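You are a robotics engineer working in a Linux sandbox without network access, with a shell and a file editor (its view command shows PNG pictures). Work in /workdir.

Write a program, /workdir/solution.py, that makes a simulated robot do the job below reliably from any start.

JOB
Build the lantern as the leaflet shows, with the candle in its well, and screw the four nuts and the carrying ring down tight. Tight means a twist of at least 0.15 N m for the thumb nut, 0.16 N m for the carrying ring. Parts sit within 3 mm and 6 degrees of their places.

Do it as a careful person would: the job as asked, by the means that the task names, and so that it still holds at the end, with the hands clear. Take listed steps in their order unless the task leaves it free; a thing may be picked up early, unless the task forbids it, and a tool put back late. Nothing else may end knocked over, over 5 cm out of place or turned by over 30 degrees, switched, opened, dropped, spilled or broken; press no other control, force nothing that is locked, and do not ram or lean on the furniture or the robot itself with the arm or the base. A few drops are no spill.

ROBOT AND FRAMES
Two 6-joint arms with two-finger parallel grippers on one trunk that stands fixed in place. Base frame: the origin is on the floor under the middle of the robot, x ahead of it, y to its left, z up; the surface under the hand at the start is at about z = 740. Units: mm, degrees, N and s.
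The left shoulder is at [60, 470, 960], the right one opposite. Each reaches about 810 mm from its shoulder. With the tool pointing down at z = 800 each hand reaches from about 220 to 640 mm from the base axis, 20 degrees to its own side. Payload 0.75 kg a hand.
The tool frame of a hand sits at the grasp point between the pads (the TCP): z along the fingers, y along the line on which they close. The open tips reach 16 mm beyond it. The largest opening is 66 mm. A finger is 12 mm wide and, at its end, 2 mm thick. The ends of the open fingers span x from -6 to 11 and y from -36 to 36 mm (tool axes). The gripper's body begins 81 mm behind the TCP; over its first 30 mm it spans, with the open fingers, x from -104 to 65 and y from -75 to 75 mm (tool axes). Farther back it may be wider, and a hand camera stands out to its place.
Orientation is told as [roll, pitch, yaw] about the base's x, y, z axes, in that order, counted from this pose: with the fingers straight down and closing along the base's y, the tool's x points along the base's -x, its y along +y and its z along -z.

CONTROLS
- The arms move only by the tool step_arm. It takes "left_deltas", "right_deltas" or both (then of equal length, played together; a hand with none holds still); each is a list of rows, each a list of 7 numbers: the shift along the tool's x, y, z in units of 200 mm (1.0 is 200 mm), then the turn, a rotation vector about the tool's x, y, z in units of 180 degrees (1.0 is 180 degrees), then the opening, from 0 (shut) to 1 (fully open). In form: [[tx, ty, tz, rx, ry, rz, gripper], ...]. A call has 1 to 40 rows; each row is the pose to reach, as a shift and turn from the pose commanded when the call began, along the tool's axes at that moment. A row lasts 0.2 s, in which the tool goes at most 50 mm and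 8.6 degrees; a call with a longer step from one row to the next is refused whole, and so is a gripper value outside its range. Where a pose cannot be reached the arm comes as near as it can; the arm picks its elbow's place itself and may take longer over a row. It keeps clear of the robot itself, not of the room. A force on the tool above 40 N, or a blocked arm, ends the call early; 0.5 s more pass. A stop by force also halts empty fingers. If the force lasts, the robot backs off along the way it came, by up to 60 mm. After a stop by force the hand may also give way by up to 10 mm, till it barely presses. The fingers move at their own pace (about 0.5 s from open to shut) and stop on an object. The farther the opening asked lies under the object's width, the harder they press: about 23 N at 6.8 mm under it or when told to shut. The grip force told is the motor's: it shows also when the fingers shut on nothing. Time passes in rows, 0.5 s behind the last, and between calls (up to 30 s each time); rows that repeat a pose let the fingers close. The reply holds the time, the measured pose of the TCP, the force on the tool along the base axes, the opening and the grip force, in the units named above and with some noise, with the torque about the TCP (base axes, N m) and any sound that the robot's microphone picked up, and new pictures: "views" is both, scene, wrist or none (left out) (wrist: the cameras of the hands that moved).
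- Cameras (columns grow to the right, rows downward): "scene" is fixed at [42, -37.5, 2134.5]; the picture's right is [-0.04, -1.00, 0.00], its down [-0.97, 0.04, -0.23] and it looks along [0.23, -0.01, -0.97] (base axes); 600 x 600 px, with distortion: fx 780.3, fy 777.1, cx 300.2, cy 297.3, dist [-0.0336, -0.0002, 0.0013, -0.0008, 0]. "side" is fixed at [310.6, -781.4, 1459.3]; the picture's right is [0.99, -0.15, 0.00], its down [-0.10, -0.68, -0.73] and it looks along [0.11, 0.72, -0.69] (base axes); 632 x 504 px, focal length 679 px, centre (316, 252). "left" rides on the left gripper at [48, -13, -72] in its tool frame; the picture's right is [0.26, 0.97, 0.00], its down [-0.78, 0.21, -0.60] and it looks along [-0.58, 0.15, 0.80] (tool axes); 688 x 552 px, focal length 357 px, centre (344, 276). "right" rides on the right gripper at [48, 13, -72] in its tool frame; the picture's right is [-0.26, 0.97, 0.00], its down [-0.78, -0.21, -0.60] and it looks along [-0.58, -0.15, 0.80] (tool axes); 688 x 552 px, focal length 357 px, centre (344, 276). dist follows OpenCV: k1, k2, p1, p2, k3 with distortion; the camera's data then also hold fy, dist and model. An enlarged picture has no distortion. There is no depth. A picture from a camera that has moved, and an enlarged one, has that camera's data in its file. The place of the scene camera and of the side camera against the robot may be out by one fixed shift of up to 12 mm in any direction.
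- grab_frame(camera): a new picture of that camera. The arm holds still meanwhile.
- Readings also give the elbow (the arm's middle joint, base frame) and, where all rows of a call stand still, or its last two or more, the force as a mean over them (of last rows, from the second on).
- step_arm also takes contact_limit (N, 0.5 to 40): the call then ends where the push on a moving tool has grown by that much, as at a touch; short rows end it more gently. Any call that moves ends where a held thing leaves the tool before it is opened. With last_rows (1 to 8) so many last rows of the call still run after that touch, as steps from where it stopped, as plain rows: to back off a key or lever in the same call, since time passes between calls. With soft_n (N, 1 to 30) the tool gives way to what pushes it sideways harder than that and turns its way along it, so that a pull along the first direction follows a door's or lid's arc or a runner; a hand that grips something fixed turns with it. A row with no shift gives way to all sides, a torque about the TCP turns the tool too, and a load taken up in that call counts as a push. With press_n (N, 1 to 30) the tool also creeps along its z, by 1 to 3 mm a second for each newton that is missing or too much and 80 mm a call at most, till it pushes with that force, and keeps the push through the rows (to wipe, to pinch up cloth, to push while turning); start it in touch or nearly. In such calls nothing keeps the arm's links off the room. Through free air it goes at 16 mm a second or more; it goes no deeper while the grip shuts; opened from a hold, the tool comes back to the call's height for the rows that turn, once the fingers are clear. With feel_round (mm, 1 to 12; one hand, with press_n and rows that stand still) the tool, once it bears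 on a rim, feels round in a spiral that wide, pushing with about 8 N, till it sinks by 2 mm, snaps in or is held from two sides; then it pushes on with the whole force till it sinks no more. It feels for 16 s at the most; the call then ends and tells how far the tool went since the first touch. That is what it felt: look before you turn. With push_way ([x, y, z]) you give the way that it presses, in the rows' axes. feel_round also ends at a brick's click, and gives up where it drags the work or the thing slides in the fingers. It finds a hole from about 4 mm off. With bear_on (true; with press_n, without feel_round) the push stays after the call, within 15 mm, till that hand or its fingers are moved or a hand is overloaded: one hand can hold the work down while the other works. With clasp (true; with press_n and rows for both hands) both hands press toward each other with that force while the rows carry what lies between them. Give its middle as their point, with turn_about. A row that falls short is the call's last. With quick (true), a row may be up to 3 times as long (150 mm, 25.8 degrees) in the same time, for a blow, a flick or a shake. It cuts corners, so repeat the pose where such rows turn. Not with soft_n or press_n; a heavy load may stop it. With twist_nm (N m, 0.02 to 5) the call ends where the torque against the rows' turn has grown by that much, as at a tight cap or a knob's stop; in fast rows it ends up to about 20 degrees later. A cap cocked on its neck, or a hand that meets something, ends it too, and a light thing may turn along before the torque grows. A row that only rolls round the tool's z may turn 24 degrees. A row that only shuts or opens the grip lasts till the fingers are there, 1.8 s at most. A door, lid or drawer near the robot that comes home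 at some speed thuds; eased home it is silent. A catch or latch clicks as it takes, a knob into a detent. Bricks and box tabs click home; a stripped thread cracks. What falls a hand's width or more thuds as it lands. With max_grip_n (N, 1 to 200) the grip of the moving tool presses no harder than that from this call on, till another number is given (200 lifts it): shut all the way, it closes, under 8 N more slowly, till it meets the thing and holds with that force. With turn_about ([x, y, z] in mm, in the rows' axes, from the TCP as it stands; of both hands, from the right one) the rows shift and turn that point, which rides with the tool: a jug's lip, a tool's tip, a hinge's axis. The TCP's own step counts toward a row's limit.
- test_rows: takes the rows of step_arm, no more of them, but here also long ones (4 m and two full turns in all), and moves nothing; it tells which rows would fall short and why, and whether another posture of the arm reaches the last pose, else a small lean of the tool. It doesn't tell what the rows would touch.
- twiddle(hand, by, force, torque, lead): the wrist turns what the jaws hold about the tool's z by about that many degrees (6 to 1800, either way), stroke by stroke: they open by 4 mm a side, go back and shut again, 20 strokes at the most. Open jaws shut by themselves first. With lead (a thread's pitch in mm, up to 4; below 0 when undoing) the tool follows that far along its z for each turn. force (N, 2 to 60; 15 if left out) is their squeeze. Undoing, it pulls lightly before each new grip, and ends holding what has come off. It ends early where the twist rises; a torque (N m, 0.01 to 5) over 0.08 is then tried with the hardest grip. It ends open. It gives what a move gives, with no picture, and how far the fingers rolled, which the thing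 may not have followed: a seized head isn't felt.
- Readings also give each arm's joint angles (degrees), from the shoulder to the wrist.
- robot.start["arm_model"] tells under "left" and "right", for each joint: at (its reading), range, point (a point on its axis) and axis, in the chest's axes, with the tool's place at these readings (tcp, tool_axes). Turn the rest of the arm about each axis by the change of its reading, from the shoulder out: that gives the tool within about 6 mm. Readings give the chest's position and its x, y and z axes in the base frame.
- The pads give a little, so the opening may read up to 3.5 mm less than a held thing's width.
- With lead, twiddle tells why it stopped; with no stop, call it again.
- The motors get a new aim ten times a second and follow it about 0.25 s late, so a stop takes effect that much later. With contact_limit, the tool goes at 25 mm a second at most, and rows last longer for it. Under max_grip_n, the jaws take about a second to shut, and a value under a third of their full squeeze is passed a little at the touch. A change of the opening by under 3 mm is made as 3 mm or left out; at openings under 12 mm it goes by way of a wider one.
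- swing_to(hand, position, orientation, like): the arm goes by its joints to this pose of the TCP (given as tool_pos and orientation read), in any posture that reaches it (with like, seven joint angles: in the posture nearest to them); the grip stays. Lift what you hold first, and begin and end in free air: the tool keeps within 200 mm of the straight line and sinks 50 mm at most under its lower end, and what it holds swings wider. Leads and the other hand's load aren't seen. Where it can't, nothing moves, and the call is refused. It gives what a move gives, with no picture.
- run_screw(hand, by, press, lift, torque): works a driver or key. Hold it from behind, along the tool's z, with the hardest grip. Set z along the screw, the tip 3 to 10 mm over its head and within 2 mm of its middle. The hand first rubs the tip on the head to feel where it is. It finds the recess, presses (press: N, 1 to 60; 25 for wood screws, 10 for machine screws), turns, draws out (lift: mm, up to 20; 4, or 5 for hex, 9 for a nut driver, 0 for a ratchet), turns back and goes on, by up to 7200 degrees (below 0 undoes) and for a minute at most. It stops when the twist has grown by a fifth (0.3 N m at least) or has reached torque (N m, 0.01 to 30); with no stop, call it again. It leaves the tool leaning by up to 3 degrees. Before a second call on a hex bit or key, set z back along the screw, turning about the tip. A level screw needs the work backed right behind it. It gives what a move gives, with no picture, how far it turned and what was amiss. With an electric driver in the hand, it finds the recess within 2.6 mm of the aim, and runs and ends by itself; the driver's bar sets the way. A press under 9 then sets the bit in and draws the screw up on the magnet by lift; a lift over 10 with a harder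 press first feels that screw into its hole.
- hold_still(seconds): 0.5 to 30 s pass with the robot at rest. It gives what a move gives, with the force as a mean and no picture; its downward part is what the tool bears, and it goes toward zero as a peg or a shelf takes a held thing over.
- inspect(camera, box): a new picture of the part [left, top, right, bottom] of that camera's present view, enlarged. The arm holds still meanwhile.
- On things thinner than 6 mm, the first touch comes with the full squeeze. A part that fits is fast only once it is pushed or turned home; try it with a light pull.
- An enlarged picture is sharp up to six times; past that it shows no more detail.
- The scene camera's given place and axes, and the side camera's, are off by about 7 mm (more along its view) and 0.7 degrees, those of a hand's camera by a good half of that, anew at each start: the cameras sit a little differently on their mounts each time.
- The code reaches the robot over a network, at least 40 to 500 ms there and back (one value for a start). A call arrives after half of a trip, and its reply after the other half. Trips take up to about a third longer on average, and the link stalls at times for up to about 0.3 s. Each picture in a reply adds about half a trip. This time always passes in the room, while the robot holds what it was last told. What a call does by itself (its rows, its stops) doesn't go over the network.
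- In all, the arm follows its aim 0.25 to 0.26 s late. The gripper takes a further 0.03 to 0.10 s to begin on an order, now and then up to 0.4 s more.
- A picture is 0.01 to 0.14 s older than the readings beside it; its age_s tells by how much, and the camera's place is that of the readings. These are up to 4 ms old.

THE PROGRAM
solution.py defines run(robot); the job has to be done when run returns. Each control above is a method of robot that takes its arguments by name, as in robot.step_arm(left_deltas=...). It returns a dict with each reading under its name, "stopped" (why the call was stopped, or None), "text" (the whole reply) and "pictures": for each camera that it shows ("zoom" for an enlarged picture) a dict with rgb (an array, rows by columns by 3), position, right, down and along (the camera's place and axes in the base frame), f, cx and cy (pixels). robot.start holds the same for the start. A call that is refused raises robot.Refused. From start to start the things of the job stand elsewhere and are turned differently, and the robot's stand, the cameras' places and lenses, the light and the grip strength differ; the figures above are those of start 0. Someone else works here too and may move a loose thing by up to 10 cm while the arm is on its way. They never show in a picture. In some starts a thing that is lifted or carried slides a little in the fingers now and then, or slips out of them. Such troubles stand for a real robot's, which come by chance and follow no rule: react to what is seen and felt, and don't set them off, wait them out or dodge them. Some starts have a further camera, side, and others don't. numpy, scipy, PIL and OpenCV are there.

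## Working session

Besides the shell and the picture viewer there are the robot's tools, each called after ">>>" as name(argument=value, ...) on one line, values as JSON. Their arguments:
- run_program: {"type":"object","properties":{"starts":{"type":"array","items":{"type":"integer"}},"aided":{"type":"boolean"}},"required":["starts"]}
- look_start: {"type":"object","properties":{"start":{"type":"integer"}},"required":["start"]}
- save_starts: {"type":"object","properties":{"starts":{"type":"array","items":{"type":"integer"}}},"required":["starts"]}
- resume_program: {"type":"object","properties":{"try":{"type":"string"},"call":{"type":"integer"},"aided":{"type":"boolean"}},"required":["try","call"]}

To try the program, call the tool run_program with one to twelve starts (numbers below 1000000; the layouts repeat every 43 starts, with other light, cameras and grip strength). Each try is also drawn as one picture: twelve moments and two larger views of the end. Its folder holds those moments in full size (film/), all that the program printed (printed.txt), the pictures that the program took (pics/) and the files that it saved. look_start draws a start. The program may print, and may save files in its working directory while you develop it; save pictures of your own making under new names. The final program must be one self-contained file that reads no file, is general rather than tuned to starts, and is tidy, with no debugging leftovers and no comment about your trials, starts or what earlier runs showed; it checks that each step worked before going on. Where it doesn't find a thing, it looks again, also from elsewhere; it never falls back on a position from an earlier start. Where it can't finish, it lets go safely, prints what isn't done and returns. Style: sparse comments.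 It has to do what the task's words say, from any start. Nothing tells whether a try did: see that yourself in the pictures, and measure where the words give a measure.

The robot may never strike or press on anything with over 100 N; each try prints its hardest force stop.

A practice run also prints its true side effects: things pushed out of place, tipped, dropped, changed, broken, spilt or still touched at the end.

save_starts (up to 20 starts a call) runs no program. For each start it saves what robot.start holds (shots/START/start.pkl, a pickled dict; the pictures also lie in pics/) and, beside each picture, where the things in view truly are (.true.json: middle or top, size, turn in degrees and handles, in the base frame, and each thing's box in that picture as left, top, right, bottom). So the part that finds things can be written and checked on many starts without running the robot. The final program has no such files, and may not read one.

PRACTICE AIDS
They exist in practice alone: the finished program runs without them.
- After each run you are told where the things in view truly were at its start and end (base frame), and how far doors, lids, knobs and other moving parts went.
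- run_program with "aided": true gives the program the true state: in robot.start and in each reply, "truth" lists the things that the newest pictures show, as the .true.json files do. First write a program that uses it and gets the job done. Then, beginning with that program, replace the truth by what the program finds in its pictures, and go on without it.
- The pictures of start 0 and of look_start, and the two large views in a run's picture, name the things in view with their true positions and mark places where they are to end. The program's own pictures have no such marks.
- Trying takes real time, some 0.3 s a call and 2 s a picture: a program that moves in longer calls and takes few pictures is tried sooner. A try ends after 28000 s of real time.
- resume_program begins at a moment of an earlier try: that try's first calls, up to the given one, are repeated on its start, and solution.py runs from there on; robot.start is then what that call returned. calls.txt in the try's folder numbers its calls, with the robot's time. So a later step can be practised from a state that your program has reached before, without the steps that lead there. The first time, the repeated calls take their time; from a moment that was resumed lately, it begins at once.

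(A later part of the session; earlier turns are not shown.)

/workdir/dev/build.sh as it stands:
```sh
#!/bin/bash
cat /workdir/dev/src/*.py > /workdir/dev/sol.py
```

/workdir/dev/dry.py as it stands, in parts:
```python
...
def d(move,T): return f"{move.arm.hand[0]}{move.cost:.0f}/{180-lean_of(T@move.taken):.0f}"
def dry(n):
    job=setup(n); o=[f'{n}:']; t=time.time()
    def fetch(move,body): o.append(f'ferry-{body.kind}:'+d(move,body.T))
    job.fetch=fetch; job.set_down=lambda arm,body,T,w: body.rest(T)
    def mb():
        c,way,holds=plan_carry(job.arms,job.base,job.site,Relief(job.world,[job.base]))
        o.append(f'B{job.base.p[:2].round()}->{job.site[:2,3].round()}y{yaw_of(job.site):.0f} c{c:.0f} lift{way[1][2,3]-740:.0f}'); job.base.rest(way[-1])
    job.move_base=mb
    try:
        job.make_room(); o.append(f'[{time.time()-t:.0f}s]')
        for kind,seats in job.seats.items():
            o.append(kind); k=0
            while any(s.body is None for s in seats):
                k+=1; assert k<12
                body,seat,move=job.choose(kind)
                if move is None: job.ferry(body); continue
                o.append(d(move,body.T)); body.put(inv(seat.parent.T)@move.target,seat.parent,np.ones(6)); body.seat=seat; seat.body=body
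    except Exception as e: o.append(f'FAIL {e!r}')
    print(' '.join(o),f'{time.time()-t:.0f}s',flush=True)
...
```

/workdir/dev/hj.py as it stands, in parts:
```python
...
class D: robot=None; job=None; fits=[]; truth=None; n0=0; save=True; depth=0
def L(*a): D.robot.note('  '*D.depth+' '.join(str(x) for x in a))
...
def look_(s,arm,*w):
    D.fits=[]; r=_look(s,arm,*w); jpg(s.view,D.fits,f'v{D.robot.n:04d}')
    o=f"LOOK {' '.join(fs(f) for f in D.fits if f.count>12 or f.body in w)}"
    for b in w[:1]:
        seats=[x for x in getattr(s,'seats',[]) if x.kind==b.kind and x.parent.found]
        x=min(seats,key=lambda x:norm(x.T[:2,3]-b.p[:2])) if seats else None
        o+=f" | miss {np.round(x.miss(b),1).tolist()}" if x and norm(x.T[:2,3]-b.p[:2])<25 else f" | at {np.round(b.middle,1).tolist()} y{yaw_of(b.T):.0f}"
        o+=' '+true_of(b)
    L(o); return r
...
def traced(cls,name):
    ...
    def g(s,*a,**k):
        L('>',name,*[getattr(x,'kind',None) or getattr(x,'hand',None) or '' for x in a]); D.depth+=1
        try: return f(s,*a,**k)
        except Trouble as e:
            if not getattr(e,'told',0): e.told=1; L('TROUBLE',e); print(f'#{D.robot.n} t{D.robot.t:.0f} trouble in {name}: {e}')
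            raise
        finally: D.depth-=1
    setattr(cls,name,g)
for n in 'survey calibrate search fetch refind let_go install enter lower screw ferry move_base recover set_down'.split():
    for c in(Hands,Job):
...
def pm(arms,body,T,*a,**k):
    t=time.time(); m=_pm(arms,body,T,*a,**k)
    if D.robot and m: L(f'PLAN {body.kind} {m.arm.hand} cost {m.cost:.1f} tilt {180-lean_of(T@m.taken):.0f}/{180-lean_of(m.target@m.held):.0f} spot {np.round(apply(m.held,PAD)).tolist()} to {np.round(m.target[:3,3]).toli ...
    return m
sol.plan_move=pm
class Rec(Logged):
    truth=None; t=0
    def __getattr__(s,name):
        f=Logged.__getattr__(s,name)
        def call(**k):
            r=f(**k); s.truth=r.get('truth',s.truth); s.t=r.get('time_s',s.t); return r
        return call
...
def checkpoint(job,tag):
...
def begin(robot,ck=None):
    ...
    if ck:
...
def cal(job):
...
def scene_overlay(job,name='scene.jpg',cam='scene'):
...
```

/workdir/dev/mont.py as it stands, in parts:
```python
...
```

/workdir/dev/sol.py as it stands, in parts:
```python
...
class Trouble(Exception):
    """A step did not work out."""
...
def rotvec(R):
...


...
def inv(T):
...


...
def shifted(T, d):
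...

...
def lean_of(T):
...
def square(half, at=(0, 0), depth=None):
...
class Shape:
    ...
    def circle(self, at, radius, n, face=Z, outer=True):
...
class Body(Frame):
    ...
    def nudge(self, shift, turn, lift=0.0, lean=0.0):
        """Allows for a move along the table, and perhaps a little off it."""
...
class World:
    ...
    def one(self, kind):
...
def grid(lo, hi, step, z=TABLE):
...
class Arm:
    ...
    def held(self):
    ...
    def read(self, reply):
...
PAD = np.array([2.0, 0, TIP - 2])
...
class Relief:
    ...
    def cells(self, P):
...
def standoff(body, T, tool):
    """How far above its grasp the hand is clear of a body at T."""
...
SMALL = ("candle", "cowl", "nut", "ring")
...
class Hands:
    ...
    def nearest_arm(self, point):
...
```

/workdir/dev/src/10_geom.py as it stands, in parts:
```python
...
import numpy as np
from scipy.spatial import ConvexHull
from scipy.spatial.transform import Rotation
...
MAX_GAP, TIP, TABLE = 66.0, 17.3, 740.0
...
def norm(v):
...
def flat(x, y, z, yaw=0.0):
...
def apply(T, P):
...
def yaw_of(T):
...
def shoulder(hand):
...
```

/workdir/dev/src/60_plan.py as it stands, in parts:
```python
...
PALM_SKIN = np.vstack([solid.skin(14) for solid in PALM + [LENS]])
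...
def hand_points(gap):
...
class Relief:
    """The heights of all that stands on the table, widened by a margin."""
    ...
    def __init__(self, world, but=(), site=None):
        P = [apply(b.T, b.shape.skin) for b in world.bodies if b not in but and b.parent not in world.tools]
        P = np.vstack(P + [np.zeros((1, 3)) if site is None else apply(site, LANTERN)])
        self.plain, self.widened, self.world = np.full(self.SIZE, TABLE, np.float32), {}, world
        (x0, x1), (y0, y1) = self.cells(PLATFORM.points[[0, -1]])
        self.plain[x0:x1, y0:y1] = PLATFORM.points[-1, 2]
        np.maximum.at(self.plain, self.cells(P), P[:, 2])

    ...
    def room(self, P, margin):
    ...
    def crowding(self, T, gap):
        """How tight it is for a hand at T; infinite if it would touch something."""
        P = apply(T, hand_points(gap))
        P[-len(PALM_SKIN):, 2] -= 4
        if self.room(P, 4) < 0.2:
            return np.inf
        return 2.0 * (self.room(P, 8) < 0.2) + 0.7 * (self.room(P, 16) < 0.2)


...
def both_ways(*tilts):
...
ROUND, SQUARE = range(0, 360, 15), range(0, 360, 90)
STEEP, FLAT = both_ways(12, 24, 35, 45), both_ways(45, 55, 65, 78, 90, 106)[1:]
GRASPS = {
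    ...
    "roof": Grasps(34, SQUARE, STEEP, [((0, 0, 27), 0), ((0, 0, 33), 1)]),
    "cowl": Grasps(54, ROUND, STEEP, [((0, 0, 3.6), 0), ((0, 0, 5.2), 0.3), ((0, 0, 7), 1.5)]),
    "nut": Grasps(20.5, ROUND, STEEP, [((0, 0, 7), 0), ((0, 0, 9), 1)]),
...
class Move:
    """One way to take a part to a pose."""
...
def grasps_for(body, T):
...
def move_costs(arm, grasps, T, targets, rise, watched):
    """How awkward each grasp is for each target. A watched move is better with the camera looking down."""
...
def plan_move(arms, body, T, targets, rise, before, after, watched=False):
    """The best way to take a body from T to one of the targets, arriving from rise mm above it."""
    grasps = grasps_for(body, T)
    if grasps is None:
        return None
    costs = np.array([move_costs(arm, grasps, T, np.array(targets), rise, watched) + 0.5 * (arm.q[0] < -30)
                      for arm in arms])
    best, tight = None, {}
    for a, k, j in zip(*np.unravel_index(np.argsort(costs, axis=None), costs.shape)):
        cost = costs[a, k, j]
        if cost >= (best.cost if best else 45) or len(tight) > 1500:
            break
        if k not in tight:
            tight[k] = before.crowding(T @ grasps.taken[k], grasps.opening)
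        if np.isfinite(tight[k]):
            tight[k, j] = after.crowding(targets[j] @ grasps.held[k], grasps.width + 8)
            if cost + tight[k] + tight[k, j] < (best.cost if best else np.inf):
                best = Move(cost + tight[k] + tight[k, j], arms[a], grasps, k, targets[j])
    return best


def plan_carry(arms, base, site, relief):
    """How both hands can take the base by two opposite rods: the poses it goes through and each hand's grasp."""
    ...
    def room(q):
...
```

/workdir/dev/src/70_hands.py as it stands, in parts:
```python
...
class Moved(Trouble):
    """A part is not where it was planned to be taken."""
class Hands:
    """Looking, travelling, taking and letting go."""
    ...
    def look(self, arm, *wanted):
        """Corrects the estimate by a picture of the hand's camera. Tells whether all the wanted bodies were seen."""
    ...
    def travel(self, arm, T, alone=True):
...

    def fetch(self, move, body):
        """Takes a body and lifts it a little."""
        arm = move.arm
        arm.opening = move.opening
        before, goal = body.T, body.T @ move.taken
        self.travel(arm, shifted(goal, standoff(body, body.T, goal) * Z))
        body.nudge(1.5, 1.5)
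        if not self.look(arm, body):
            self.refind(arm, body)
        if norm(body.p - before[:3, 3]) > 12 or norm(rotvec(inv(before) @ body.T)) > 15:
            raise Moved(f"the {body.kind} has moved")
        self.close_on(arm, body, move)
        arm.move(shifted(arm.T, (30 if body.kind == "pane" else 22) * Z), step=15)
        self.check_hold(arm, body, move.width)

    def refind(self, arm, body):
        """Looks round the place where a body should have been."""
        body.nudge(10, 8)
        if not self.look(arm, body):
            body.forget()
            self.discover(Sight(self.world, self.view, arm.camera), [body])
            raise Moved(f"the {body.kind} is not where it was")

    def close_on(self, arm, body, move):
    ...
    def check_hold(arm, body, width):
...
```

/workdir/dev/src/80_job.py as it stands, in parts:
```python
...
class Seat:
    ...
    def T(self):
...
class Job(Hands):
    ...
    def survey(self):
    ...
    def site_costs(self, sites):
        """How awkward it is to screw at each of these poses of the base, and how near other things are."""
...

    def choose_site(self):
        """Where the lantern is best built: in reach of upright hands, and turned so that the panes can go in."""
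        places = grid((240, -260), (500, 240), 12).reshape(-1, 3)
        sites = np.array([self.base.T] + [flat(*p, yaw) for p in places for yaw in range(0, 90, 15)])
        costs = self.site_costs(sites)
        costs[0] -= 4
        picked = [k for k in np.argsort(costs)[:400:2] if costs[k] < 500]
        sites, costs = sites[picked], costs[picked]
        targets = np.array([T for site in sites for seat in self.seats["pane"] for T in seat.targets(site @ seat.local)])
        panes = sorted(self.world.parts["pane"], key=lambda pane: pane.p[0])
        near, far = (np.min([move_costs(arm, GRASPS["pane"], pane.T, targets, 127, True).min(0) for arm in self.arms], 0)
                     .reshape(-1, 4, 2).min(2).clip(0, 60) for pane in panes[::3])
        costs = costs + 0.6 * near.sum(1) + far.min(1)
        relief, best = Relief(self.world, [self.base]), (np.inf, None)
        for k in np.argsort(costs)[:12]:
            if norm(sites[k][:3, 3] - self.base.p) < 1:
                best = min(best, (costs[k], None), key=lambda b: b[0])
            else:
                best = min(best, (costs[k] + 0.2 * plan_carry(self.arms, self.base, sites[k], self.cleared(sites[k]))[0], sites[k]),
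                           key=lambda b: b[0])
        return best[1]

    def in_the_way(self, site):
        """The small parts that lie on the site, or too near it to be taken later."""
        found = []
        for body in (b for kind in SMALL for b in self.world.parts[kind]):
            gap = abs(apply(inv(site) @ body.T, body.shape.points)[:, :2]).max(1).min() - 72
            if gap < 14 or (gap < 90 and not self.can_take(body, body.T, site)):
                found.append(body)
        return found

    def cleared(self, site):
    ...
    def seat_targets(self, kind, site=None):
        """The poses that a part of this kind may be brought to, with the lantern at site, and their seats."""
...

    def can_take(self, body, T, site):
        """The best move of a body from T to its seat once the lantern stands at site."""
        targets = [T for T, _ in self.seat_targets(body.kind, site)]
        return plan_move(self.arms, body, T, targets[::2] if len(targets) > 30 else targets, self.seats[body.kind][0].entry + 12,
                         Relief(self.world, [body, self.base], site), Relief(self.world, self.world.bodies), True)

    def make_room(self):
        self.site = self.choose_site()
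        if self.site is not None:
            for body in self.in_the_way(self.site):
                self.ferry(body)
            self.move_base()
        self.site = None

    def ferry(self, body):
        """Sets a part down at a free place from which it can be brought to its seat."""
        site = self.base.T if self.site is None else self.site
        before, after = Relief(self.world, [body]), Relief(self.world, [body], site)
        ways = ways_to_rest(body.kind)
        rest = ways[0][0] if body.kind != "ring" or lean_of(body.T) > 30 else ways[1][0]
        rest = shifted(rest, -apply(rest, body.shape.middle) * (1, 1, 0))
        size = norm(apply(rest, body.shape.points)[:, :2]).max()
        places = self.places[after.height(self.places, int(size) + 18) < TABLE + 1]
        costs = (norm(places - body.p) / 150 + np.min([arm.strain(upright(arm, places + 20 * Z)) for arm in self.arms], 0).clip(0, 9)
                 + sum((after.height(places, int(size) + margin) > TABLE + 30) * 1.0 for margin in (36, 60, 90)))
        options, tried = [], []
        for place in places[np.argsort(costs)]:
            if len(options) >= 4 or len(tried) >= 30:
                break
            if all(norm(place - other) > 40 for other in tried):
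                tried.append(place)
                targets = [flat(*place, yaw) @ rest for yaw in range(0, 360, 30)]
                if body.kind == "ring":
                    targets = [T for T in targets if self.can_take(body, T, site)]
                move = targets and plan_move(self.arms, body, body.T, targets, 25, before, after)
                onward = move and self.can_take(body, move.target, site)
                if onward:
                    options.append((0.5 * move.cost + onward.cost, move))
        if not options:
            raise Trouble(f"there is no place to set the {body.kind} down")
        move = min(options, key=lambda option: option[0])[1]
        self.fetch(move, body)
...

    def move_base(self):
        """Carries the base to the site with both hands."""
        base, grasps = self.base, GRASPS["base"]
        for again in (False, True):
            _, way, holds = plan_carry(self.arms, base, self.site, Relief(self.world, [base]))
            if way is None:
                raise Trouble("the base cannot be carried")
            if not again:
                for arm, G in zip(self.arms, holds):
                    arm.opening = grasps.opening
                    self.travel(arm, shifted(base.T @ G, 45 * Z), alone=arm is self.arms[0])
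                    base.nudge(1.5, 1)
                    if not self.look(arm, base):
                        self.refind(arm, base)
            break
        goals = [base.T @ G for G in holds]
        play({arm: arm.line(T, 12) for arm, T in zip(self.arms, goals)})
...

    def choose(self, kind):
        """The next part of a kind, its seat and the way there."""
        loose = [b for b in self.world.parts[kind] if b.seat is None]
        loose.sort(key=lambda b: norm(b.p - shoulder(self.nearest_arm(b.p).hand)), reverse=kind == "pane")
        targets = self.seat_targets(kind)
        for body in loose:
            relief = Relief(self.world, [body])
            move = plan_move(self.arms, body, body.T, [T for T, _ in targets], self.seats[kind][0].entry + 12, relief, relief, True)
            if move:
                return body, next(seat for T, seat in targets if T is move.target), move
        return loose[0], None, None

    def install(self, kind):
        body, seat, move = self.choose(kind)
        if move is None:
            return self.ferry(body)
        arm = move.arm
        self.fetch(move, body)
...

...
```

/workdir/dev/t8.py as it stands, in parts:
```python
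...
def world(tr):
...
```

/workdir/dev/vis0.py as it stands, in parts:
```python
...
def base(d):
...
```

```bash
cd /workdir; export OMP_NUM_THREADS=1; (python3 dev/dry.py $(seq 3 22) > /tmp/d1.txt 2>&1 &  python3 dev/dry.py $(seq 23 42) > /tmp/d2.txt 2>&1; wait); cat /tmp/d1.txt /tmp/d2.txt | sed 's/ferry-/f-/g; s/candle/C/; s/ pane/ G/; s/ roof/ R/; s/ cowl/ W/; s/ post/ P/'
```

```text
3: f-nut:l7/12 B[456. -52.]->[288.  -8.]y0 c5 lift16 [7s] P r2/0 r2/0 r1/0 r5/12 C l1/0 G l1/0 l1/0 l2/12 l3/12 R r1/0 W r8/35 nut r1/0 l1/0 r1/0 r3/12 ring f-ring:r1/0 r13/28 10s
4: f-C:l1/0 B[471.  46.]->[336.  40.]y75 c5 lift16 [5s] P r2/0 r3/0 r9/24 f-post:r3/24 r11/24 candle l1/0 G l2/12 l1/0 l1/0 l2/0 R r2/12 W l1/0 nut r1/0 r1/0 r5/24 r9/35 ring r16/16 7s
5: f-cowl:r1/0 f-ring:l6/0 B[402. -39.]->[288.  -8.]y75 c5 lift16 [11s] P r2/0 r2/0 r3/12 r4/12 C l1/0 G l1/0 l1/0 l2/12 l3/12 R r1/0 W r1/0 nut r1/0 r1/0 r1/0 r2/12 ring f-ring:l5/0 l15/16 16s
6: f-C:l1/0 f-ring:l3/16 B[492.  23.]->[336.  40.]y75 c6 lift16 [8s] P r2/0 r3/0 r9/24 f-post:r3/24 r11/24 candle l1/0 G l2/12 l1/0 l1/0 l2/0 R r2/12 W l1/0 nut r1/0 r3/12 r5/24 r28/45 ring l13/28 10s
7: B[471. 101.]->[384. 112.]y75 c9 lift36 [5s] P r8/24 r13/45 r12/45 f-post:r8/35 l3/12 C f-candle:l6/35 f-candle:r0/0 f-candle:r0/0 f-candle:r0/0 f-candle:r0/0 f-candle:r0/0 f-candle:r0/0 f-candle:r0/0 f-candle:r0/0 f-candle:r0/0 f-candle:r0/0 FAIL AssertionError() 19s
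8: f-nut:l1/0 B[424.  20.]->[348.  40.]y60 c5 lift16 [7s] P r3/0 r2/12 r19/35 f-post:r3/24 r21/35 C l1/0 G l2/12 l1/0 l2/0 l2/12 R r1/12 W l1/0 nut r1/0 l1/0 r1/0 l4/24 ring l14/41 8s
9: B[379.  97.]->[288.  64.]y0 c4 lift16 [6s] P r2/0 r4/0 r9/35 f-post:r2/12 r6/24 C l1/0 G l1/0 l1/0 l1/0 l1/0 R r2/12 W l1/12 nut r1/0 r1/0 l1/0 l2/0 ring f-ring:r1/0 l12/41 10s
10: [6s] P r2/0 r1/0 r1/0 r2/0 C f-candle:l1/0 r3/0 G r5/24 r2/12 r1/0 r1/0 R r1/0 W r1/0 nut r1/0 r1/0 r1/0 FAIL Trouble('there is no place to set the nut down') 9s
11: FAIL Trouble('there is no place to set the ring down') 18s
12: B[386. -39.]->[276. -20.]y0 c6 lift16 [5s] P r2/0 r2/0 r1/0 r4/12 C l1/0 G l1/0 l1/0 l2/12 l6/24 R r1/0 W l2/12 nut r1/0 r4/24 r5/24 l5/24 ring f-ring:l1/0 l14/41 8s
13: f-cowl:r1/0 B[491. -41.]->[288. -44.]y75 c8 lift36 [7s] P r2/0 r1/0 r2/0 r2/0 C l1/0 G l3/12 l2/0 l5/24 l6/24 R r1/0 W r1/0 nut r2/0 r1/0 r2/12 r2/12 ring r13/28 7s
14: f-C:l1/0 f-nut:l2/12 f-nut:l1/0 f-nut:r1/12 f-ring:r1/0 B[545.  80.]->[324.  64.]y0 c7 lift16 [11s] P r2/0 r6/24 r4/24 f-post:r10/35 l3/0 candle l1/0 G l1/0 l1/0 l1/0 l1/0 R r2/12 W l1/0 nut l1/0 l4/24 r1/0 r2/12 ring r13/28 13s
15: B[389.  38.]->[336.  40.]y75 c5 lift16 [6s] P r2/0 r3/0 r9/24 f-post:r3/24 r11/24 C l1/0 G l2/12 l1/0 l1/0 l2/0 R r2/12 W l3/12 nut r1/0 r1/0 r4/24 r6/35 ring l13/28 7s
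16: B[392.  17.]->[300.  64.]y60 c4 lift16 [6s] P r2/0 r2/0 r10/24 f-post:r1/12 l7/24 C l1/0 G l1/0 l1/0 l1/0 l1/0 R r2/12 W l1/0 nut r1/0 l1/0 r5/24 l5/24 ring f-ring:r1/0 r16/16 10s
17: f-nut:r1/0 B[451. -12.]->[336.   4.]y75 c9 lift36 [6s] P r2/0 r2/0 r5/12 f-post:r1/12 r7/24 C l1/0 G l4/12 l2/0 l3/12 l3/12 R r1/0 W l1/0 nut r1/0 r1/0 r2/12 r9/35 ring r12/41 7s
18: f-C:r1/0 f-nut:r1/12 B[428. -60.]->[288. -68.]y75 c6 lift16 [9s] P r2/0 r1/0 r2/0 r2/0 candle r1/0 G l2/12 l2/0 l6/24 r6/24 R r1/0 W l3/12 nut r1/0 r1/0 r2/12 r1/0 ring FAIL Trouble('there is no place to set the ring down') 22s
19: [5s] P r2/0 r1/0 r1/0 r2/0 C f-candle:l1/0 f-candle:l0/0 f-candle:l0/0 f-candle:l0/0 f-candle:l0/0 f-candle:l0/0 f-candle:l0/0 f-candle:l0/0 f-candle:l0/0 f-candle:l0/0 f-candle:l0/0 FAIL AssertionError() 15s
20: f-cowl:r1/0 f-nut:l1/0 f-ring:r1/0 B[489. -31.]->[276.  -8.]y0 c6 lift16 [9s] P r2/0 r2/0 r1/0 r4/12 C l1/0 G l1/0 l1/0 l1/0 l3/12 R r1/0 W r1/0 nut l1/0 r1/0 r1/0 r2/12 ring r13/28 10s
21: f-nut:r1/12 B[391.  -8.]->[336.  40.]y75 c5 lift16 [6s] P r2/0 r3/0 r9/24 f-post:r3/24 r11/24 C l1/0 G l2/12 l1/0 l1/0 l2/0 R r2/12 W l1/0 nut r1/0 r1/0 r5/24 l6/35 ring r13/41 8s
22: f-nut:r1/0 f-nut:l1/0 B[508. -22.]->[288. -32.]y0 c7 lift16 [7s] P r2/0 r1/0 r1/0 r4/12 C l1/0 G l2/0 l1/0 l2/12 l11/35 R r1/0 W l2/12 nut r1/0 r1/0 l1/0 r2/12 ring l16/51 7s
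23: B[ 412. -119.]->[312. 220.]y30 c57 lift136 [6s] P r16/45 f-post:r1/0 l13/45 f-post:r1/0 l22/35 f-post:r1/0 l21/35 C l1/0 G l6/24 l2/12 l1/0 l1/0 R f-roof:r1/0 l12/45 W l1/0 nut r7/35 r30/45 f-nut:r1/12 l7/35 f-nut:r1/12 l5/24 ring f-ring:r2/0 r14/28 15s
24: f-cowl:r1/0 f-nut:l1/0 B[487. -15.]->[276.  -8.]y0 c5 lift16 [7s] P r2/0 r2/0 r1/0 r4/12 C l1/0 G l1/0 l1/0 l1/0 l3/12 R r1/0 W r1/0 nut r1/0 l1/0 r3/12 r1/0 ring l14/28 8s
25: f-nut:r1/0 B[468. -23.]->[288.   4.]y75 c5 lift16 [7s] P r2/0 r1/0 r3/12 r4/12 C l1/0 G l1/0 l1/0 l2/0 l2/12 R r1/0 W l1/0 nut r1/0 r2/12 r2/12 r3/12 ring r18/16 8s
26: f-ring:l1/0 B[328. -21.]->[276. -20.]y0 c5 lift16 [8s] P r2/0 r2/0 r1/0 r4/12 C l1/0 G l1/0 l1/0 l2/12 l6/24 R r1/0 W l1/0 nut r1/0 r1/0 r1/0 r2/12 ring l13/28 9s
27: B[318. -13.]->[288.  16.]y0 c6 lift16 [7s] P r2/0 r3/0 r7/24 r5/24 C l1/0 G l1/0 l1/0 l1/0 l2/0 R r1/0 W l1/0 nut r1/0 r1/0 r2/0 r3/12 ring l16/51 7s
28: [4s] P r2/0 r1/0 r2/12 f-post:r1/12 r4/12 C f-candle:l1/0 f-candle:l0/0 f-candle:l0/0 f-candle:l0/0 f-candle:l0/0 f-candle:l0/0 f-candle:l0/0 f-candle:l0/0 f-candle:l0/0 f-candle:l0/0 f-candle:l0/0 FAIL AssertionError() 18s
29: f-nut:l1/12 f-nut:r1/0 f-ring:l2/16 B[457. -74.]->[324. -80.]y0 c4 lift16 [9s] P r2/0 r1/0 r1/0 r3/0 C f-candle:l1/0 f-candle:l1/0 f-candle:l0/0 f-candle:l0/0 f-candle:l0/0 f-candle:l0/0 f-candle:l0/0 f-candle:l0/0 f-candle:l0/0 f-candle:l0/0 f-candle:l0/0 FAIL AssertionError() 22s
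30: B[384. -32.]->[300.   4.]y75 c8 lift39 [6s] P r2/0 r1/0 r3/12 r5/12 C f-candle:r8/45 r1/0 G l1/0 l1/0 l2/12 l2/12 R r1/0 W l1/0 nut r1/0 l1/0 r1/0 r5/24 ring r13/41 8s
31: B[382. -50.]->[324.  -8.]y0 c5 lift16 [5s] P r2/0 r2/12 r2/0 f-post:r1/12 r5/24 C l1/0 G l5/12 l1/0 l2/12 l6/24 R r1/0 W FAIL Trouble('there is no place to set the cowl down') 7s
32: B[323. -62.]->[288.   4.]y75 c5 lift16 [5s] P r2/0 r1/0 r3/12 r4/12 C l1/0 G l1/0 l1/0 l2/0 l2/12 R r1/0 W l5/24 nut r2/12 r1/0 r2/12 r2/12 ring l13/41 6s
33: f-cowl:r1/0 f-nut:l1/0 f-ring:r1/0 B[455. -38.]->[288. -32.]y0 c6 lift16 [9s] P r2/0 r1/0 r1/0 r4/12 C l1/0 G l2/0 l1/0 l2/12 l11/35 R r1/0 W r1/0 nut r2/12 l1/0 l4/24 r1/0 ring r14/16 10s
34: f-cowl:r1/0 B[481. -28.]->[276.  -8.]y0 c5 lift16 [7s] P r2/0 r2/0 r1/0 r4/12 C l1/0 G l1/0 l1/0 l1/0 l3/12 R r1/0 W r1/0 nut r1/0 r4/24 r1/0 r2/12 ring l13/41 7s
35: f-C:l1/0 f-nut:r1/0 B[487.  12.]->[324.  16.]y0 c6 lift16 [8s] P r2/0 r3/12 r2/12 f-post:r3/24 r6/24 candle l1/0 G l2/12 l1/0 l2/0 l3/12 R r1/12 W l1/0 nut r1/0 r1/0 l2/12 r6/35 ring r14/41 9s
36: B[322. -68.]->[288.  -8.]y75 c6 lift16 [6s] P r2/0 r1/0 r3/12 r4/12 C l1/0 G l1/0 l1/0 l2/12 l3/12 R r1/0 W l1/0 nut r1/0 r5/0 r2/12 l2/12 ring l13/41 7s
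37: f-C:r1/0 f-nut:l1/12 f-nut:l1/12 f-ring:l4/28 B[512. -22.]->[276. -20.]y0 c6 lift16 [12s] P r2/0 r2/0 r1/0 r4/12 candle r1/0 G l1/0 l1/0 l2/12 l6/24 R r1/0 W l1/0 nut r1/0 l1/0 l1/0 r2/12 ring l13/41 12s
38: f-nut:l1/0 f-nut:l1/0 B[483.  -8.]->[288.   4.]y75 c10 lift36 [7s] P r2/0 r1/0 r3/12 r4/12 C l1/0 G l1/0 l1/0 l2/0 l2/12 R r1/0 W l1/0 nut l1/0 l1/0 r1/0 r4/24 ring r14/16 8s
39: f-nut:r4/12 f-nut:r3/0 FAIL Trouble('there is no place to set the ring down') 11s
40: f-C:l1/0 B[ 492. -115.]->[276. 220.]y0 c57 lift136 [6s] P r8/35 r9/45 f-post:r1/0 l20/35 f-post:r1/0 l23/35 candle l1/0 G l5/24 l2/12 l1/0 l1/0 R r12/45 W l1/12 nut r6/35 l7/35 r9/35 l1/0 ring f-ring:r1/0 r15/28 11s
41: f-cowl:l1/12 f-nut:r1/0 f-nut:r1/0 B[571.   5.]->[384. -92.]y75 c11 lift26 [5s] P r3/0 r3/12 r5/24 f-post:r5/35 l11/45 C f-candle:l1/0 f-candle:l1/0 f-candle:l1/0 f-candle:l1/0 f-candle:l1/0 f-candle:l1/0 f-candle:l1/0 f-candle:l1/0 f-candle:l1/0 f-candle:l1/0 f-candle:l1/0 FAIL AssertionError() 15s
42: f-nut:l4/0 B[390.   2.]->[288.   4.]y0 c4 lift16 [7s] P r2/0 r2/0 r3/12 f-post:r1/12 r5/12 C l1/0 G l1/0 l1/0 l1/0 l3/12 R r1/0 W l1/0 nut r1/0 r1/0 l1/0 l2/12 ring f-ring:l1/0 l14/28 11s
```

```bash
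cd /workdir; python3 - <<'EOF'
p='dev/src/60_plan.py'; s=open(p).read()
s=s.replace('''    best, tight = None, {}
    for a, k, j in zip(*np.unravel_index(np.argsort(costs, axis=None), costs.shape)):
        cost = costs[a, k, j]
        if cost >= (best.cost if best else 45) or len(tight) > 1500:
            break
        if k not in tight:
            tight[k] = before.crowding(T @ grasps.taken[k], grasps.opening)
        if np.isfinite(tight[k]):
            tight[k, j] = after.crowding(targets[j] @ grasps.held[k], grasps.width + 8)
            if cost + tight[k] + tight[k, j] < (best.cost if best else np.inf):
                best = Move(cost + tight[k] + tight[k, j], arms[a], grasps, k, targets[j])
    return best
''','''    best, limit = None, 45
    for a, k, j in zip(*np.unravel_index(np.argsort(costs, axis=None), costs.shape)):
        if costs[a, k, j] >= limit:
            break
        cost = costs[a, k, j] + before.crowding(T @ grasps.taken[k], grasps.opening)
        if cost < limit:
            cost += after.crowding(targets[j] @ grasps.held[k], grasps.width + 8)
        if cost < limit:
            best, limit = Move(cost, arms[a], grasps, k, targets[j]), cost
    return best


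def least_costs(arms, body, targets, rise):
    """For each target, how awkward the best watched move of a body is, whatever stands about."""
    grasps = grasps_for(body, body.T)
    return np.min([move_costs(arm, grasps, body.T, np.array(targets), rise, True).min(0) for arm in arms], 0).clip(0, 25)
''')
s=s.replace('''        P = apply(T, hand_points(gap))
        P[-len(PALM_SKIN):, 2] -= 4
        if self.room(P, 4) < 0.2:
            return np.inf
        return 2.0 * (self.room(P, 8) < 0.2) + 0.7 * (self.room(P, 16) < 0.2)
''','''        key = (gap, *np.rint(T[:3] * (100, 100, 100, 2)).ravel())
        if key not in self.known:
            P = apply(T, hand_points(gap))
            P[-len(PALM_SKIN):, 2] -= 4
            self.known[key] = next((cost for margin, cost in ((4, np.inf), (8, 2.7), (16, 0.7)) if self.room(P, margin) < 0.2), 0)
        return self.known[key]
''')
s=s.replace("self.plain, self.widened, self.world = np.full(self.SIZE, TABLE, np.float32), {}, world","self.plain, self.widened, self.known = np.full(self.SIZE, TABLE, np.float32), {}, {}")
s=s.replace("both_ways(12, 24, 35, 45), both","both_ways(12, 22, 31, 39, 46), both")
s=s.replace("((0, 0, 5.2), 0.3), ((0, 0, 7), 1.5)]","((0, 0, 5.2), 0.3), ((0, 0, 7.5), 1.5)]")
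open(p,'w').write(s)

p='dev/src/80_job.py'; s=open(p).read()
a=s.index("    def choose_site("); b=s.index("    def in_the_way(")
s=s[:a]+'''    def choose_site(self):
        """Where the lantern is best built; nothing if that is where the base stands."""
        here = self.base.T
        places = grid((240, here[1, 3] - 140), (480, here[1, 3] + 140), 10).reshape(-1, 3)
        sites = np.array([here] + [flat(*p, yaw) for p in places for yaw in range(0, 90, 15)])
        costs = self.site_costs(sites) + norm(sites[:, :3, 3] - here[:3, 3]) / 120 - 5 * (np.arange(len(sites)) == 0)
        picked = [k for k in np.argsort(costs)[:600:4] if costs[k] < 500]
        sites, costs = sites[picked], costs[picked]
        for kind in ("post", "pane", "roof"):
            targets = [T for site in sites for T, _ in self.seat_targets(kind, site)]
            bodies = self.world.parts[kind]
            table = np.array([least_costs(self.arms, body, targets, self.seats[kind][0].entry + 12) for body in bodies])
            table = table.reshape(len(bodies), len(sites), len(bodies), -1).min(3).transpose(1, 0, 2)
            costs = costs + [0.7 * t[linear_sum_assignment(t)].sum() for t in table]
        best, least = None, np.inf
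        for k in np.argsort(costs):
            if costs[k] < least:
                site = sites[k] if picked[k] else None
                cost = costs[k] + (0 if site is None else 0.3 * plan_carry(self.arms, self.base, site, self.cleared(site))[0] - 1.5)
                if cost < least:
                    best, least = site, cost
        return best

'''+s[b:]
a=s.index("    def choose(self"); b=s.index("    def install(")
s=s[:a]+'''    def choose(self, kind):
        """The next part of a kind, its seat and the way there, if there is one."""
        loose = [b for b in self.world.parts[kind] if b.seat is None]
        loose.sort(key=lambda b: norm(b.p - shoulder(self.nearest_arm(b.p).hand)))
        seats = [seat for seat in self.seats[kind] if seat.body is None]
        rise = seats[0].entry + 12
        table = np.array([[least_costs(self.arms, body, seat.targets(), rise).min() for seat in seats] for body in loose])
        pairs = [(body, [seats[k]]) for body, k in zip(loose, linear_sum_assignment(table)[1])]
        for body, wanted in pairs + [(body, seats) for body in loose]:
            relief = Relief(self.world, [body])
            for seat in wanted:
                move = plan_move(self.arms, body, body.T, seat.targets(), rise, relief, relief, True)
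                if move:
                    return body, seat, move
        return loose[0], None, None

'''+s[b:]
open(p,'w').write(s)
p='dev/src/10_geom.py'; s=open(p).read()
s=s.replace("from scipy.spatial import ConvexHull","from scipy.optimize import linear_sum_assignment\nfrom scipy.spatial import ConvexHull")
open(p,'w').write(s)
p='dev/dry.py'; s=open(p).read()
s=s.replace("o.append(kind); k=0","k=0").replace("assert k<12","assert k<7").replace("                o.append(d(move,body.T)); body.put","                if move.cost>(17 if kind=='ring' else 7): o.append(kind+':'+d(move,body.T))\n                body.put").replace("f'ferry-{body.kind}:'+d(move,body.T)","f'f-{body.kind}'").replace("f'B{job.base.p[:2].round()}->{job.site[:2,3].round()}y{yaw_of(job.site):.0f} c{c:.0f} lift{way[1][2,3]-740:.0f}'","f'B{job.site[0,3]:.0f},{job.site[1,3]:.0f},{yaw_of(job.site):.0f} c{c:.0f}'").replace("; o.append(f'[{time.time()-t:.0f}s]')","")
open(p,'w').write(s)
EOF
bash dev/build.sh; cat > dev/dryall.sh <<'EOF'
export OMP_NUM_THREADS=1; cd /workdir; (python3 dev/dry.py $(seq 0 21) > /tmp/d1.txt 2>&1 &  python3 dev/dry.py $(seq 22 42) > /tmp/d2.txt 2>&1; wait); cat /tmp/d1.txt /tmp/d2.txt
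EOF
timeout 560 bash dev/dryall.sh
```

```text
0: f-nut f-nut B280,-17,0 c5 10s
1: f-ring B310,-1,75 c4 11s
2: f-nut B290,7,75 c5 f-ring 13s
3: B280,-22,0 c5 pane:l7/22 f-ring 13s
4: f-candle B320,16,0 c6 nut:r9/39 7s
5: f-cowl B270,-9,0 c6 ring:l18/28 11s
6: f-nut f-nut f-ring B320,-17,0 c7 pane:l9/31 nut:r8/39 11s
7: B400,81,45 c9 post:r7/22 post:r15/46 post:r12/46 post:r10/39 f-candle FAIL Trouble('there is no place to set the pane down') 6s
8: B320,-10,0 c6 pane:l7/22 6s
9: f-ring B270,-3,0 c4 12s
10: f-candle FAIL Trouble('there is no place to set the nut down') 11s
11: FAIL Trouble('there is no place to set the ring down') 23s
12: B290,-29,0 c6 pane:l12/39 f-ring 13s
13: f-cowl B290,-61,0 c8 pane:r8/22 11s
14: f-nut f-nut f-ring B320,-10,0 c7 pane:l7/22 10s
15: B330,18,0 c6 post:r7/22 5s
16: f-nut B270,-3,0 c6 f-ring 12s
17: f-nut B320,-32,0 c8 pane:l12/39 nut:r10/39 7s
18: f-candle f-nut B280,-60,0 c5 FAIL Trouble('there is no place to set the ring down') 26s
19: f-candle f-candle f-candle f-candle f-candle f-candle FAIL AssertionError() 16s
20: f-cowl f-nut f-ring B280,-11,0 c7 14s
21: f-nut B320,22,0 c4 post:r7/22 7s
22: f-nut f-nut B290,-32,0 c7 pane:l12/39 10s
23: f-cowl B310,-119,75 c5 f-candle f-candle f-candle f-candle f-candle f-candle FAIL AssertionError() 18s
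24: f-cowl f-nut B280,-15,0 c6 13s
25: f-nut B270,-13,0 c5 ring:r17/16 10s
26: f-ring B310,-21,75 c5 12s
27: B270,7,0 c6 9s
28: B370,-126,0 c7 candle:r7/22 pane:r8/31 pane:l9/31 pane:l21/46 FAIL Trouble('there is no place to set the pane down') 7s
29: f-nut f-nut f-ring B340,-84,75 c5 f-candle f-candle f-candle f-candle f-candle f-candle FAIL AssertionError() 21s
30: f-ring B270,-12,0 c4 f-candle 12s
31: B320,-10,0 c5 pane:l9/22 cowl:r30/46 6s
32: B290,-12,75 c5 9s
33: f-cowl f-nut f-ring B290,-28,0 c6 pane:l10/31 16s
34: f-cowl B280,-8,0 c5 11s
35: f-candle f-nut B320,22,0 c6 post:r7/22 8s
36: B310,-18,75 c6 9s
37: f-candle f-nut f-nut f-ring B270,-22,0 c6 14s
38: f-nut f-nut B270,-28,0 c9 pane:l9/31 12s
39: f-nut f-nut B300,13,60 c6 f-ring 16s
40: f-nut f-nut B300,-85,60 c7 f-candle f-candle f-candle f-candle f-candle f-candle FAIL AssertionError() 20s
41: f-cowl f-ring B370,75,0 c12 post:r8/31 post:r13/46 post:r7/31 pane:l11/39 f-nut f-nut f-nut FAIL AssertionError() 10s
42: f-nut B270,-8,0 c4 f-ring 13s
```

```bash
cd /workdir; python3 - <<'EOF'
p='dev/src/80_job.py'; s=open(p).read()
a=s.index("    def can_take("); b=s.index("    def make_room(")
s=s[:a]+'''    def can_take(self, body, T, site=None):
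        """The best move of a body from T to its seat: now, or once the lantern stands at site."""
        targets = [T for T, _ in self.seat_targets(body.kind, site)]
        before = Relief(self.world, [body] + [self.base] * (site is not None), site)
        after = before if site is None else Relief(self.world, self.world.bodies)
        return plan_move(self.arms, body, T, targets[::1 + len(targets) // 30], self.seats[body.kind][0].entry + 12, before, after, True)

'''+s[b:]
s=s.replace('''        site = self.base.T if self.site is None else self.site
        before, after = Relief(self.world, [body]), Relief(self.world, [body], site)''','''        site = self.site
        before, after = Relief(self.world, [body]), Relief(self.world, [body], site)''')
open(p,'w').write(s)
EOF
bash dev/build.sh; cat > /tmp/t.py <<'EOF'
import sys; sys.path.insert(0,'/workdir/dev')
from dry import *
import dry as dd
def plot(job,name):
    R=Relief(job.world).plain; im=np.clip((R-740)*1.6+(R>741)*50,0,255).astype(np.uint8); im=cv2.cvtColor(im,cv2.COLOR_GRAY2BGR)
    c=Relief(job.world).cells(job.places); im[c]=(0,160,0)
    for b in job.world.bodies:
        if b.kind in SMALL and b.seat is None: x,y=Relief(job.world).cells(b.middle); cv2.circle(im,(int(y),int(x)),3,(0,0,255) if b.kind=='ring' else (0,255,255),-1)
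    if job.site is not None: cv2.polylines(im,[np.array(Relief(job.world).cells(apply(job.site,np.c_[square(72),[0]*4]))).T[:,::-1].astype(np.int32)],True,(255,0,0))
    cv2.imwrite(name,im[200:540,230:830][::-1,::-1])
_s=dd.setup
def s(n): s.job=_s(n); return s.job
dd.setup=s
for n in map(int,sys.argv[1:]): dd.dry(n); plot(s.job,f'/tmp/p{n}.png')
EOF
export OMP_NUM_THREADS=1; (python3 /tmp/t.py 7 10 11 18 19 & python3 /tmp/t.py 28 41 23 29 40; wait); python3 dev/mont.py view/m.png 2 1 /tmp/p{7,10,11,18,28,41}.png
```

```text
7: B400,81,45 c9 post:r7/22 post:r15/46 post:r12/46 post:r10/39 f-candle FAIL Trouble('there is no place to set the pane down') 6s
28: B370,-126,0 c7 candle:r7/22 pane:r8/31 pane:l9/31 pane:l21/46 FAIL Trouble('there is no place to set the pane down') 7s
41: f-cowl f-ring B370,75,0 c12 post:r8/31 post:r13/46 post:r7/31 pane:l11/39 f-nut 9s
10: f-candle FAIL Trouble('there is no place to set the nut down') 10s
23: f-cowl B310,-119,75 c5 f-candle pane:l8/22 f-ring 15s
11: FAIL Trouble('there is no place to set the ring down') 22s
29: f-nut f-nut f-ring B340,-84,75 c5 f-candle pane:r20/39 pane:l11/39 16s
18: f-candle f-nut B280,-60,0 c5 FAIL Trouble('there is no place to set the ring down') 22s
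40: f-nut f-nut B300,-85,60 c7 f-candle f-ring 16s
19: f-candle pane:r7/22 pane:r10/39 10s
```

View /workdir/view/m.png

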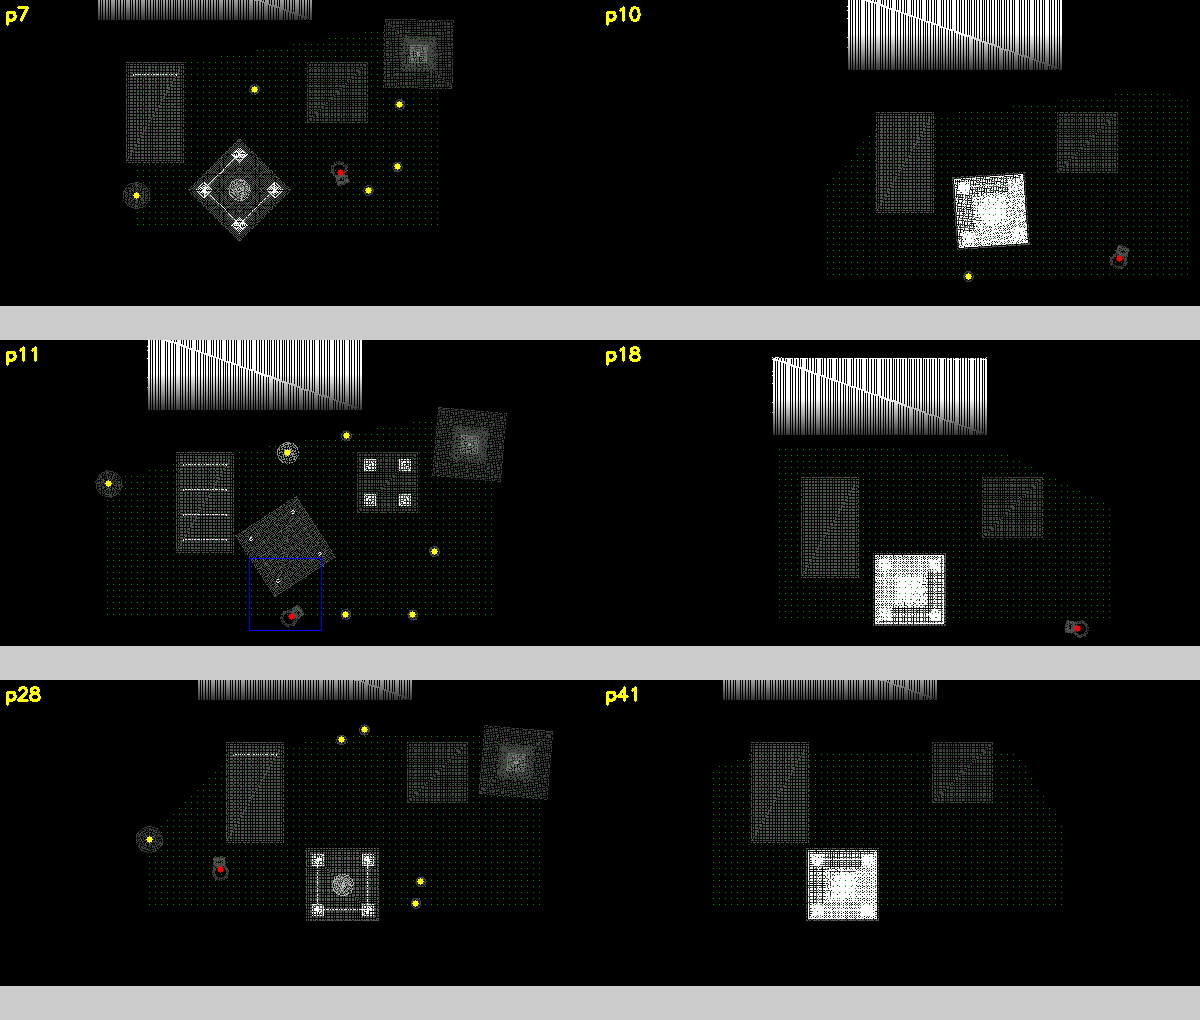

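```bash
cd /workdir; python3 - <<'EOF'
p='dev/src/80_job.py'; s=open(p).read()
s=s.replace('''        self.site = self.choose_site()
        if self.site is not None:
            for body in self.in_the_way(self.site):
                self.ferry(body)
            self.move_base()
        self.site = None''','''        self.site = self.choose_site()
        for body in self.in_the_way(self.site):
            self.ferry(body)
        if norm(self.site[:3, 3] - self.base.p) > 3:
            self.move_base()
        self.site = None''')
s=s.replace('''"""Where the lantern is best built; nothing if that is where the base stands."""''','''"""Where the lantern is best built."""''')
s=s.replace('''        best, least = None, np.inf
        for k in np.argsort(costs):
            if costs[k] < least:
                site = sites[k] if picked[k] else None
                cost = costs[k] + (0 if site is None else 0.3 * plan_carry(self.arms, self.base, site, self.cleared(site))[0] - 1.5)
                if cost < least:
                    best, least = site, cost
        return best''','''        best, least = here, np.inf
        for k in np.argsort(costs)[:15]:
            if costs[k] < least:
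                carry = plan_carry(self.arms, self.base, sites[k], self.cleared(sites[k]))[0] if picked[k] else 5
                if costs[k] + 0.3 * (carry - 5) < least:
                    best, least = sites[k], costs[k] + 0.3 * (carry - 5)
        return best''')
s=s.replace('''        for again in (False, True):
            _, way, holds = plan_carry(self.arms, base, self.site, Relief(self.world, [base]))
            if way is None:
                raise Trouble("the base cannot be carried")
            if not again:
                for arm, G in zip(self.arms, holds):
                    arm.opening = grasps.opening
                    self.travel(arm, shifted(base.T @ G, 45 * Z), alone=arm is self.arms[0])
                    base.nudge(1.5, 1)
                    if not self.look(arm, base):
                        self.refind(arm, base)
            break
''','''        _, way, holds = plan_carry(self.arms, base, self.site, Relief(self.world, [base]))
        if way is None:
            raise Trouble("the base cannot be carried")
        for arm, G in zip(self.arms, holds):
            arm.opening = grasps.opening
            self.approach(arm, base, shifted(base.T @ G, 45 * Z), alone=arm is self.arms[0])
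        way[0], way[1] = base.T, shifted(base.T, (way[1][2, 3] - TABLE) * Z)
''')
open(p,'w').write(s)
p='dev/src/70_hands.py'; s=open(p).read()
a=s.index("    def fetch("); b=s.index("    def refind(")
s=s[:a]+'''    def approach(self, arm, body, T, alone=True):
        """Brings a hand to T, over a body, and makes sure that the body is still there."""
        before = body.T
        self.travel(arm, T, alone)
        body.nudge(1.5, 1.5)
        if not self.look(arm, body):
            self.refind(arm, body)
        if norm(body.p - before[:3, 3]) > 12 or norm(rotvec(inv(before) @ body.T)) > 15:
            raise Moved(f"the {body.kind} has moved")

    def fetch(self, move, body):
        """Takes a body and lifts it a little."""
        arm, goal = move.arm, body.T @ move.taken
        arm.opening = move.opening
        self.approach(arm, body, shifted(goal, standoff(body, body.T, goal) * Z))
        self.close_on(arm, body, move)
        arm.move(shifted(arm.T, (30 if body.kind == "pane" else 22) * Z), step=15)
        self.check_hold(arm, body, move.width)

'''+s[b:]
open(p,'w').write(s)
EOF
bash dev/build.sh
cat > solution.py <<'EOF'
import sys; sys.path.insert(0,'/workdir/dev')
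from hj import *
def run(robot):
    job=begin(robot)
    job.survey(); cal(job); checkpoint(job,'survey')
    job.make_room(); checkpoint(job,'room'); scene_overlay(job)
    for kind in ('post','candle','pane','roof','cowl','nut'):
        while any(s.body is None for s in job.seats[kind]):
            try: job.install(kind)
            except Moved: continue
            checkpoint(job,kind)
    cal(job)
EOF
sed -i 's/let_go install enter/let_go install peek make_room enter/' dev/hj.py
python3 - <<'EOF'
p='/workdir/dev/hj.py'; s=open(p).read()
s=s.replace("seats=[x for x in getattr(s,'seats',[]) if x.kind==b.kind and x.parent.found]","seats=[x for x in s.seats.get(b.kind,[]) if x.parent.found]")
s=s.replace('''    if D.robot and m: L(''','''    if D.robot and m and D.plans: L(''').replace("depth=0","depth=0; plans=False",1)
s=s.replace("class Rec(Logged):",'''_fetch=Hands.fetch
def fetch_(s,m,body):
    L(f'PLAN {body.kind} {m.arm.hand} cost {m.cost:.1f} tilt {180-lean_of(body.T@m.taken):.0f}/{180-lean_of(m.target@m.held):.0f} camz {(m.target@m.held)[2,0]:.2f} spot {np.round(apply(m.held,PAD)).tolist()} to {np.round(m.target[:3,3]).tolist()}'); return _fetch(s,m,body)
Hands.fetch=fetch_
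class Rec(Logged):''')
s=s.replace("search fetch refind","search refind").replace("*[getattr(x,'kind',None) or getattr(x,'hand',None) or '' for x in a]","*[x if isinstance(x,str) else getattr(x,'kind',None) or getattr(x,'hand',None) or '' for x in a]")
open(p,'w').write(s)
EOF
python3 dev/dry.py 10
```

```text
10: f-nut f-candle f-ring 14s
```

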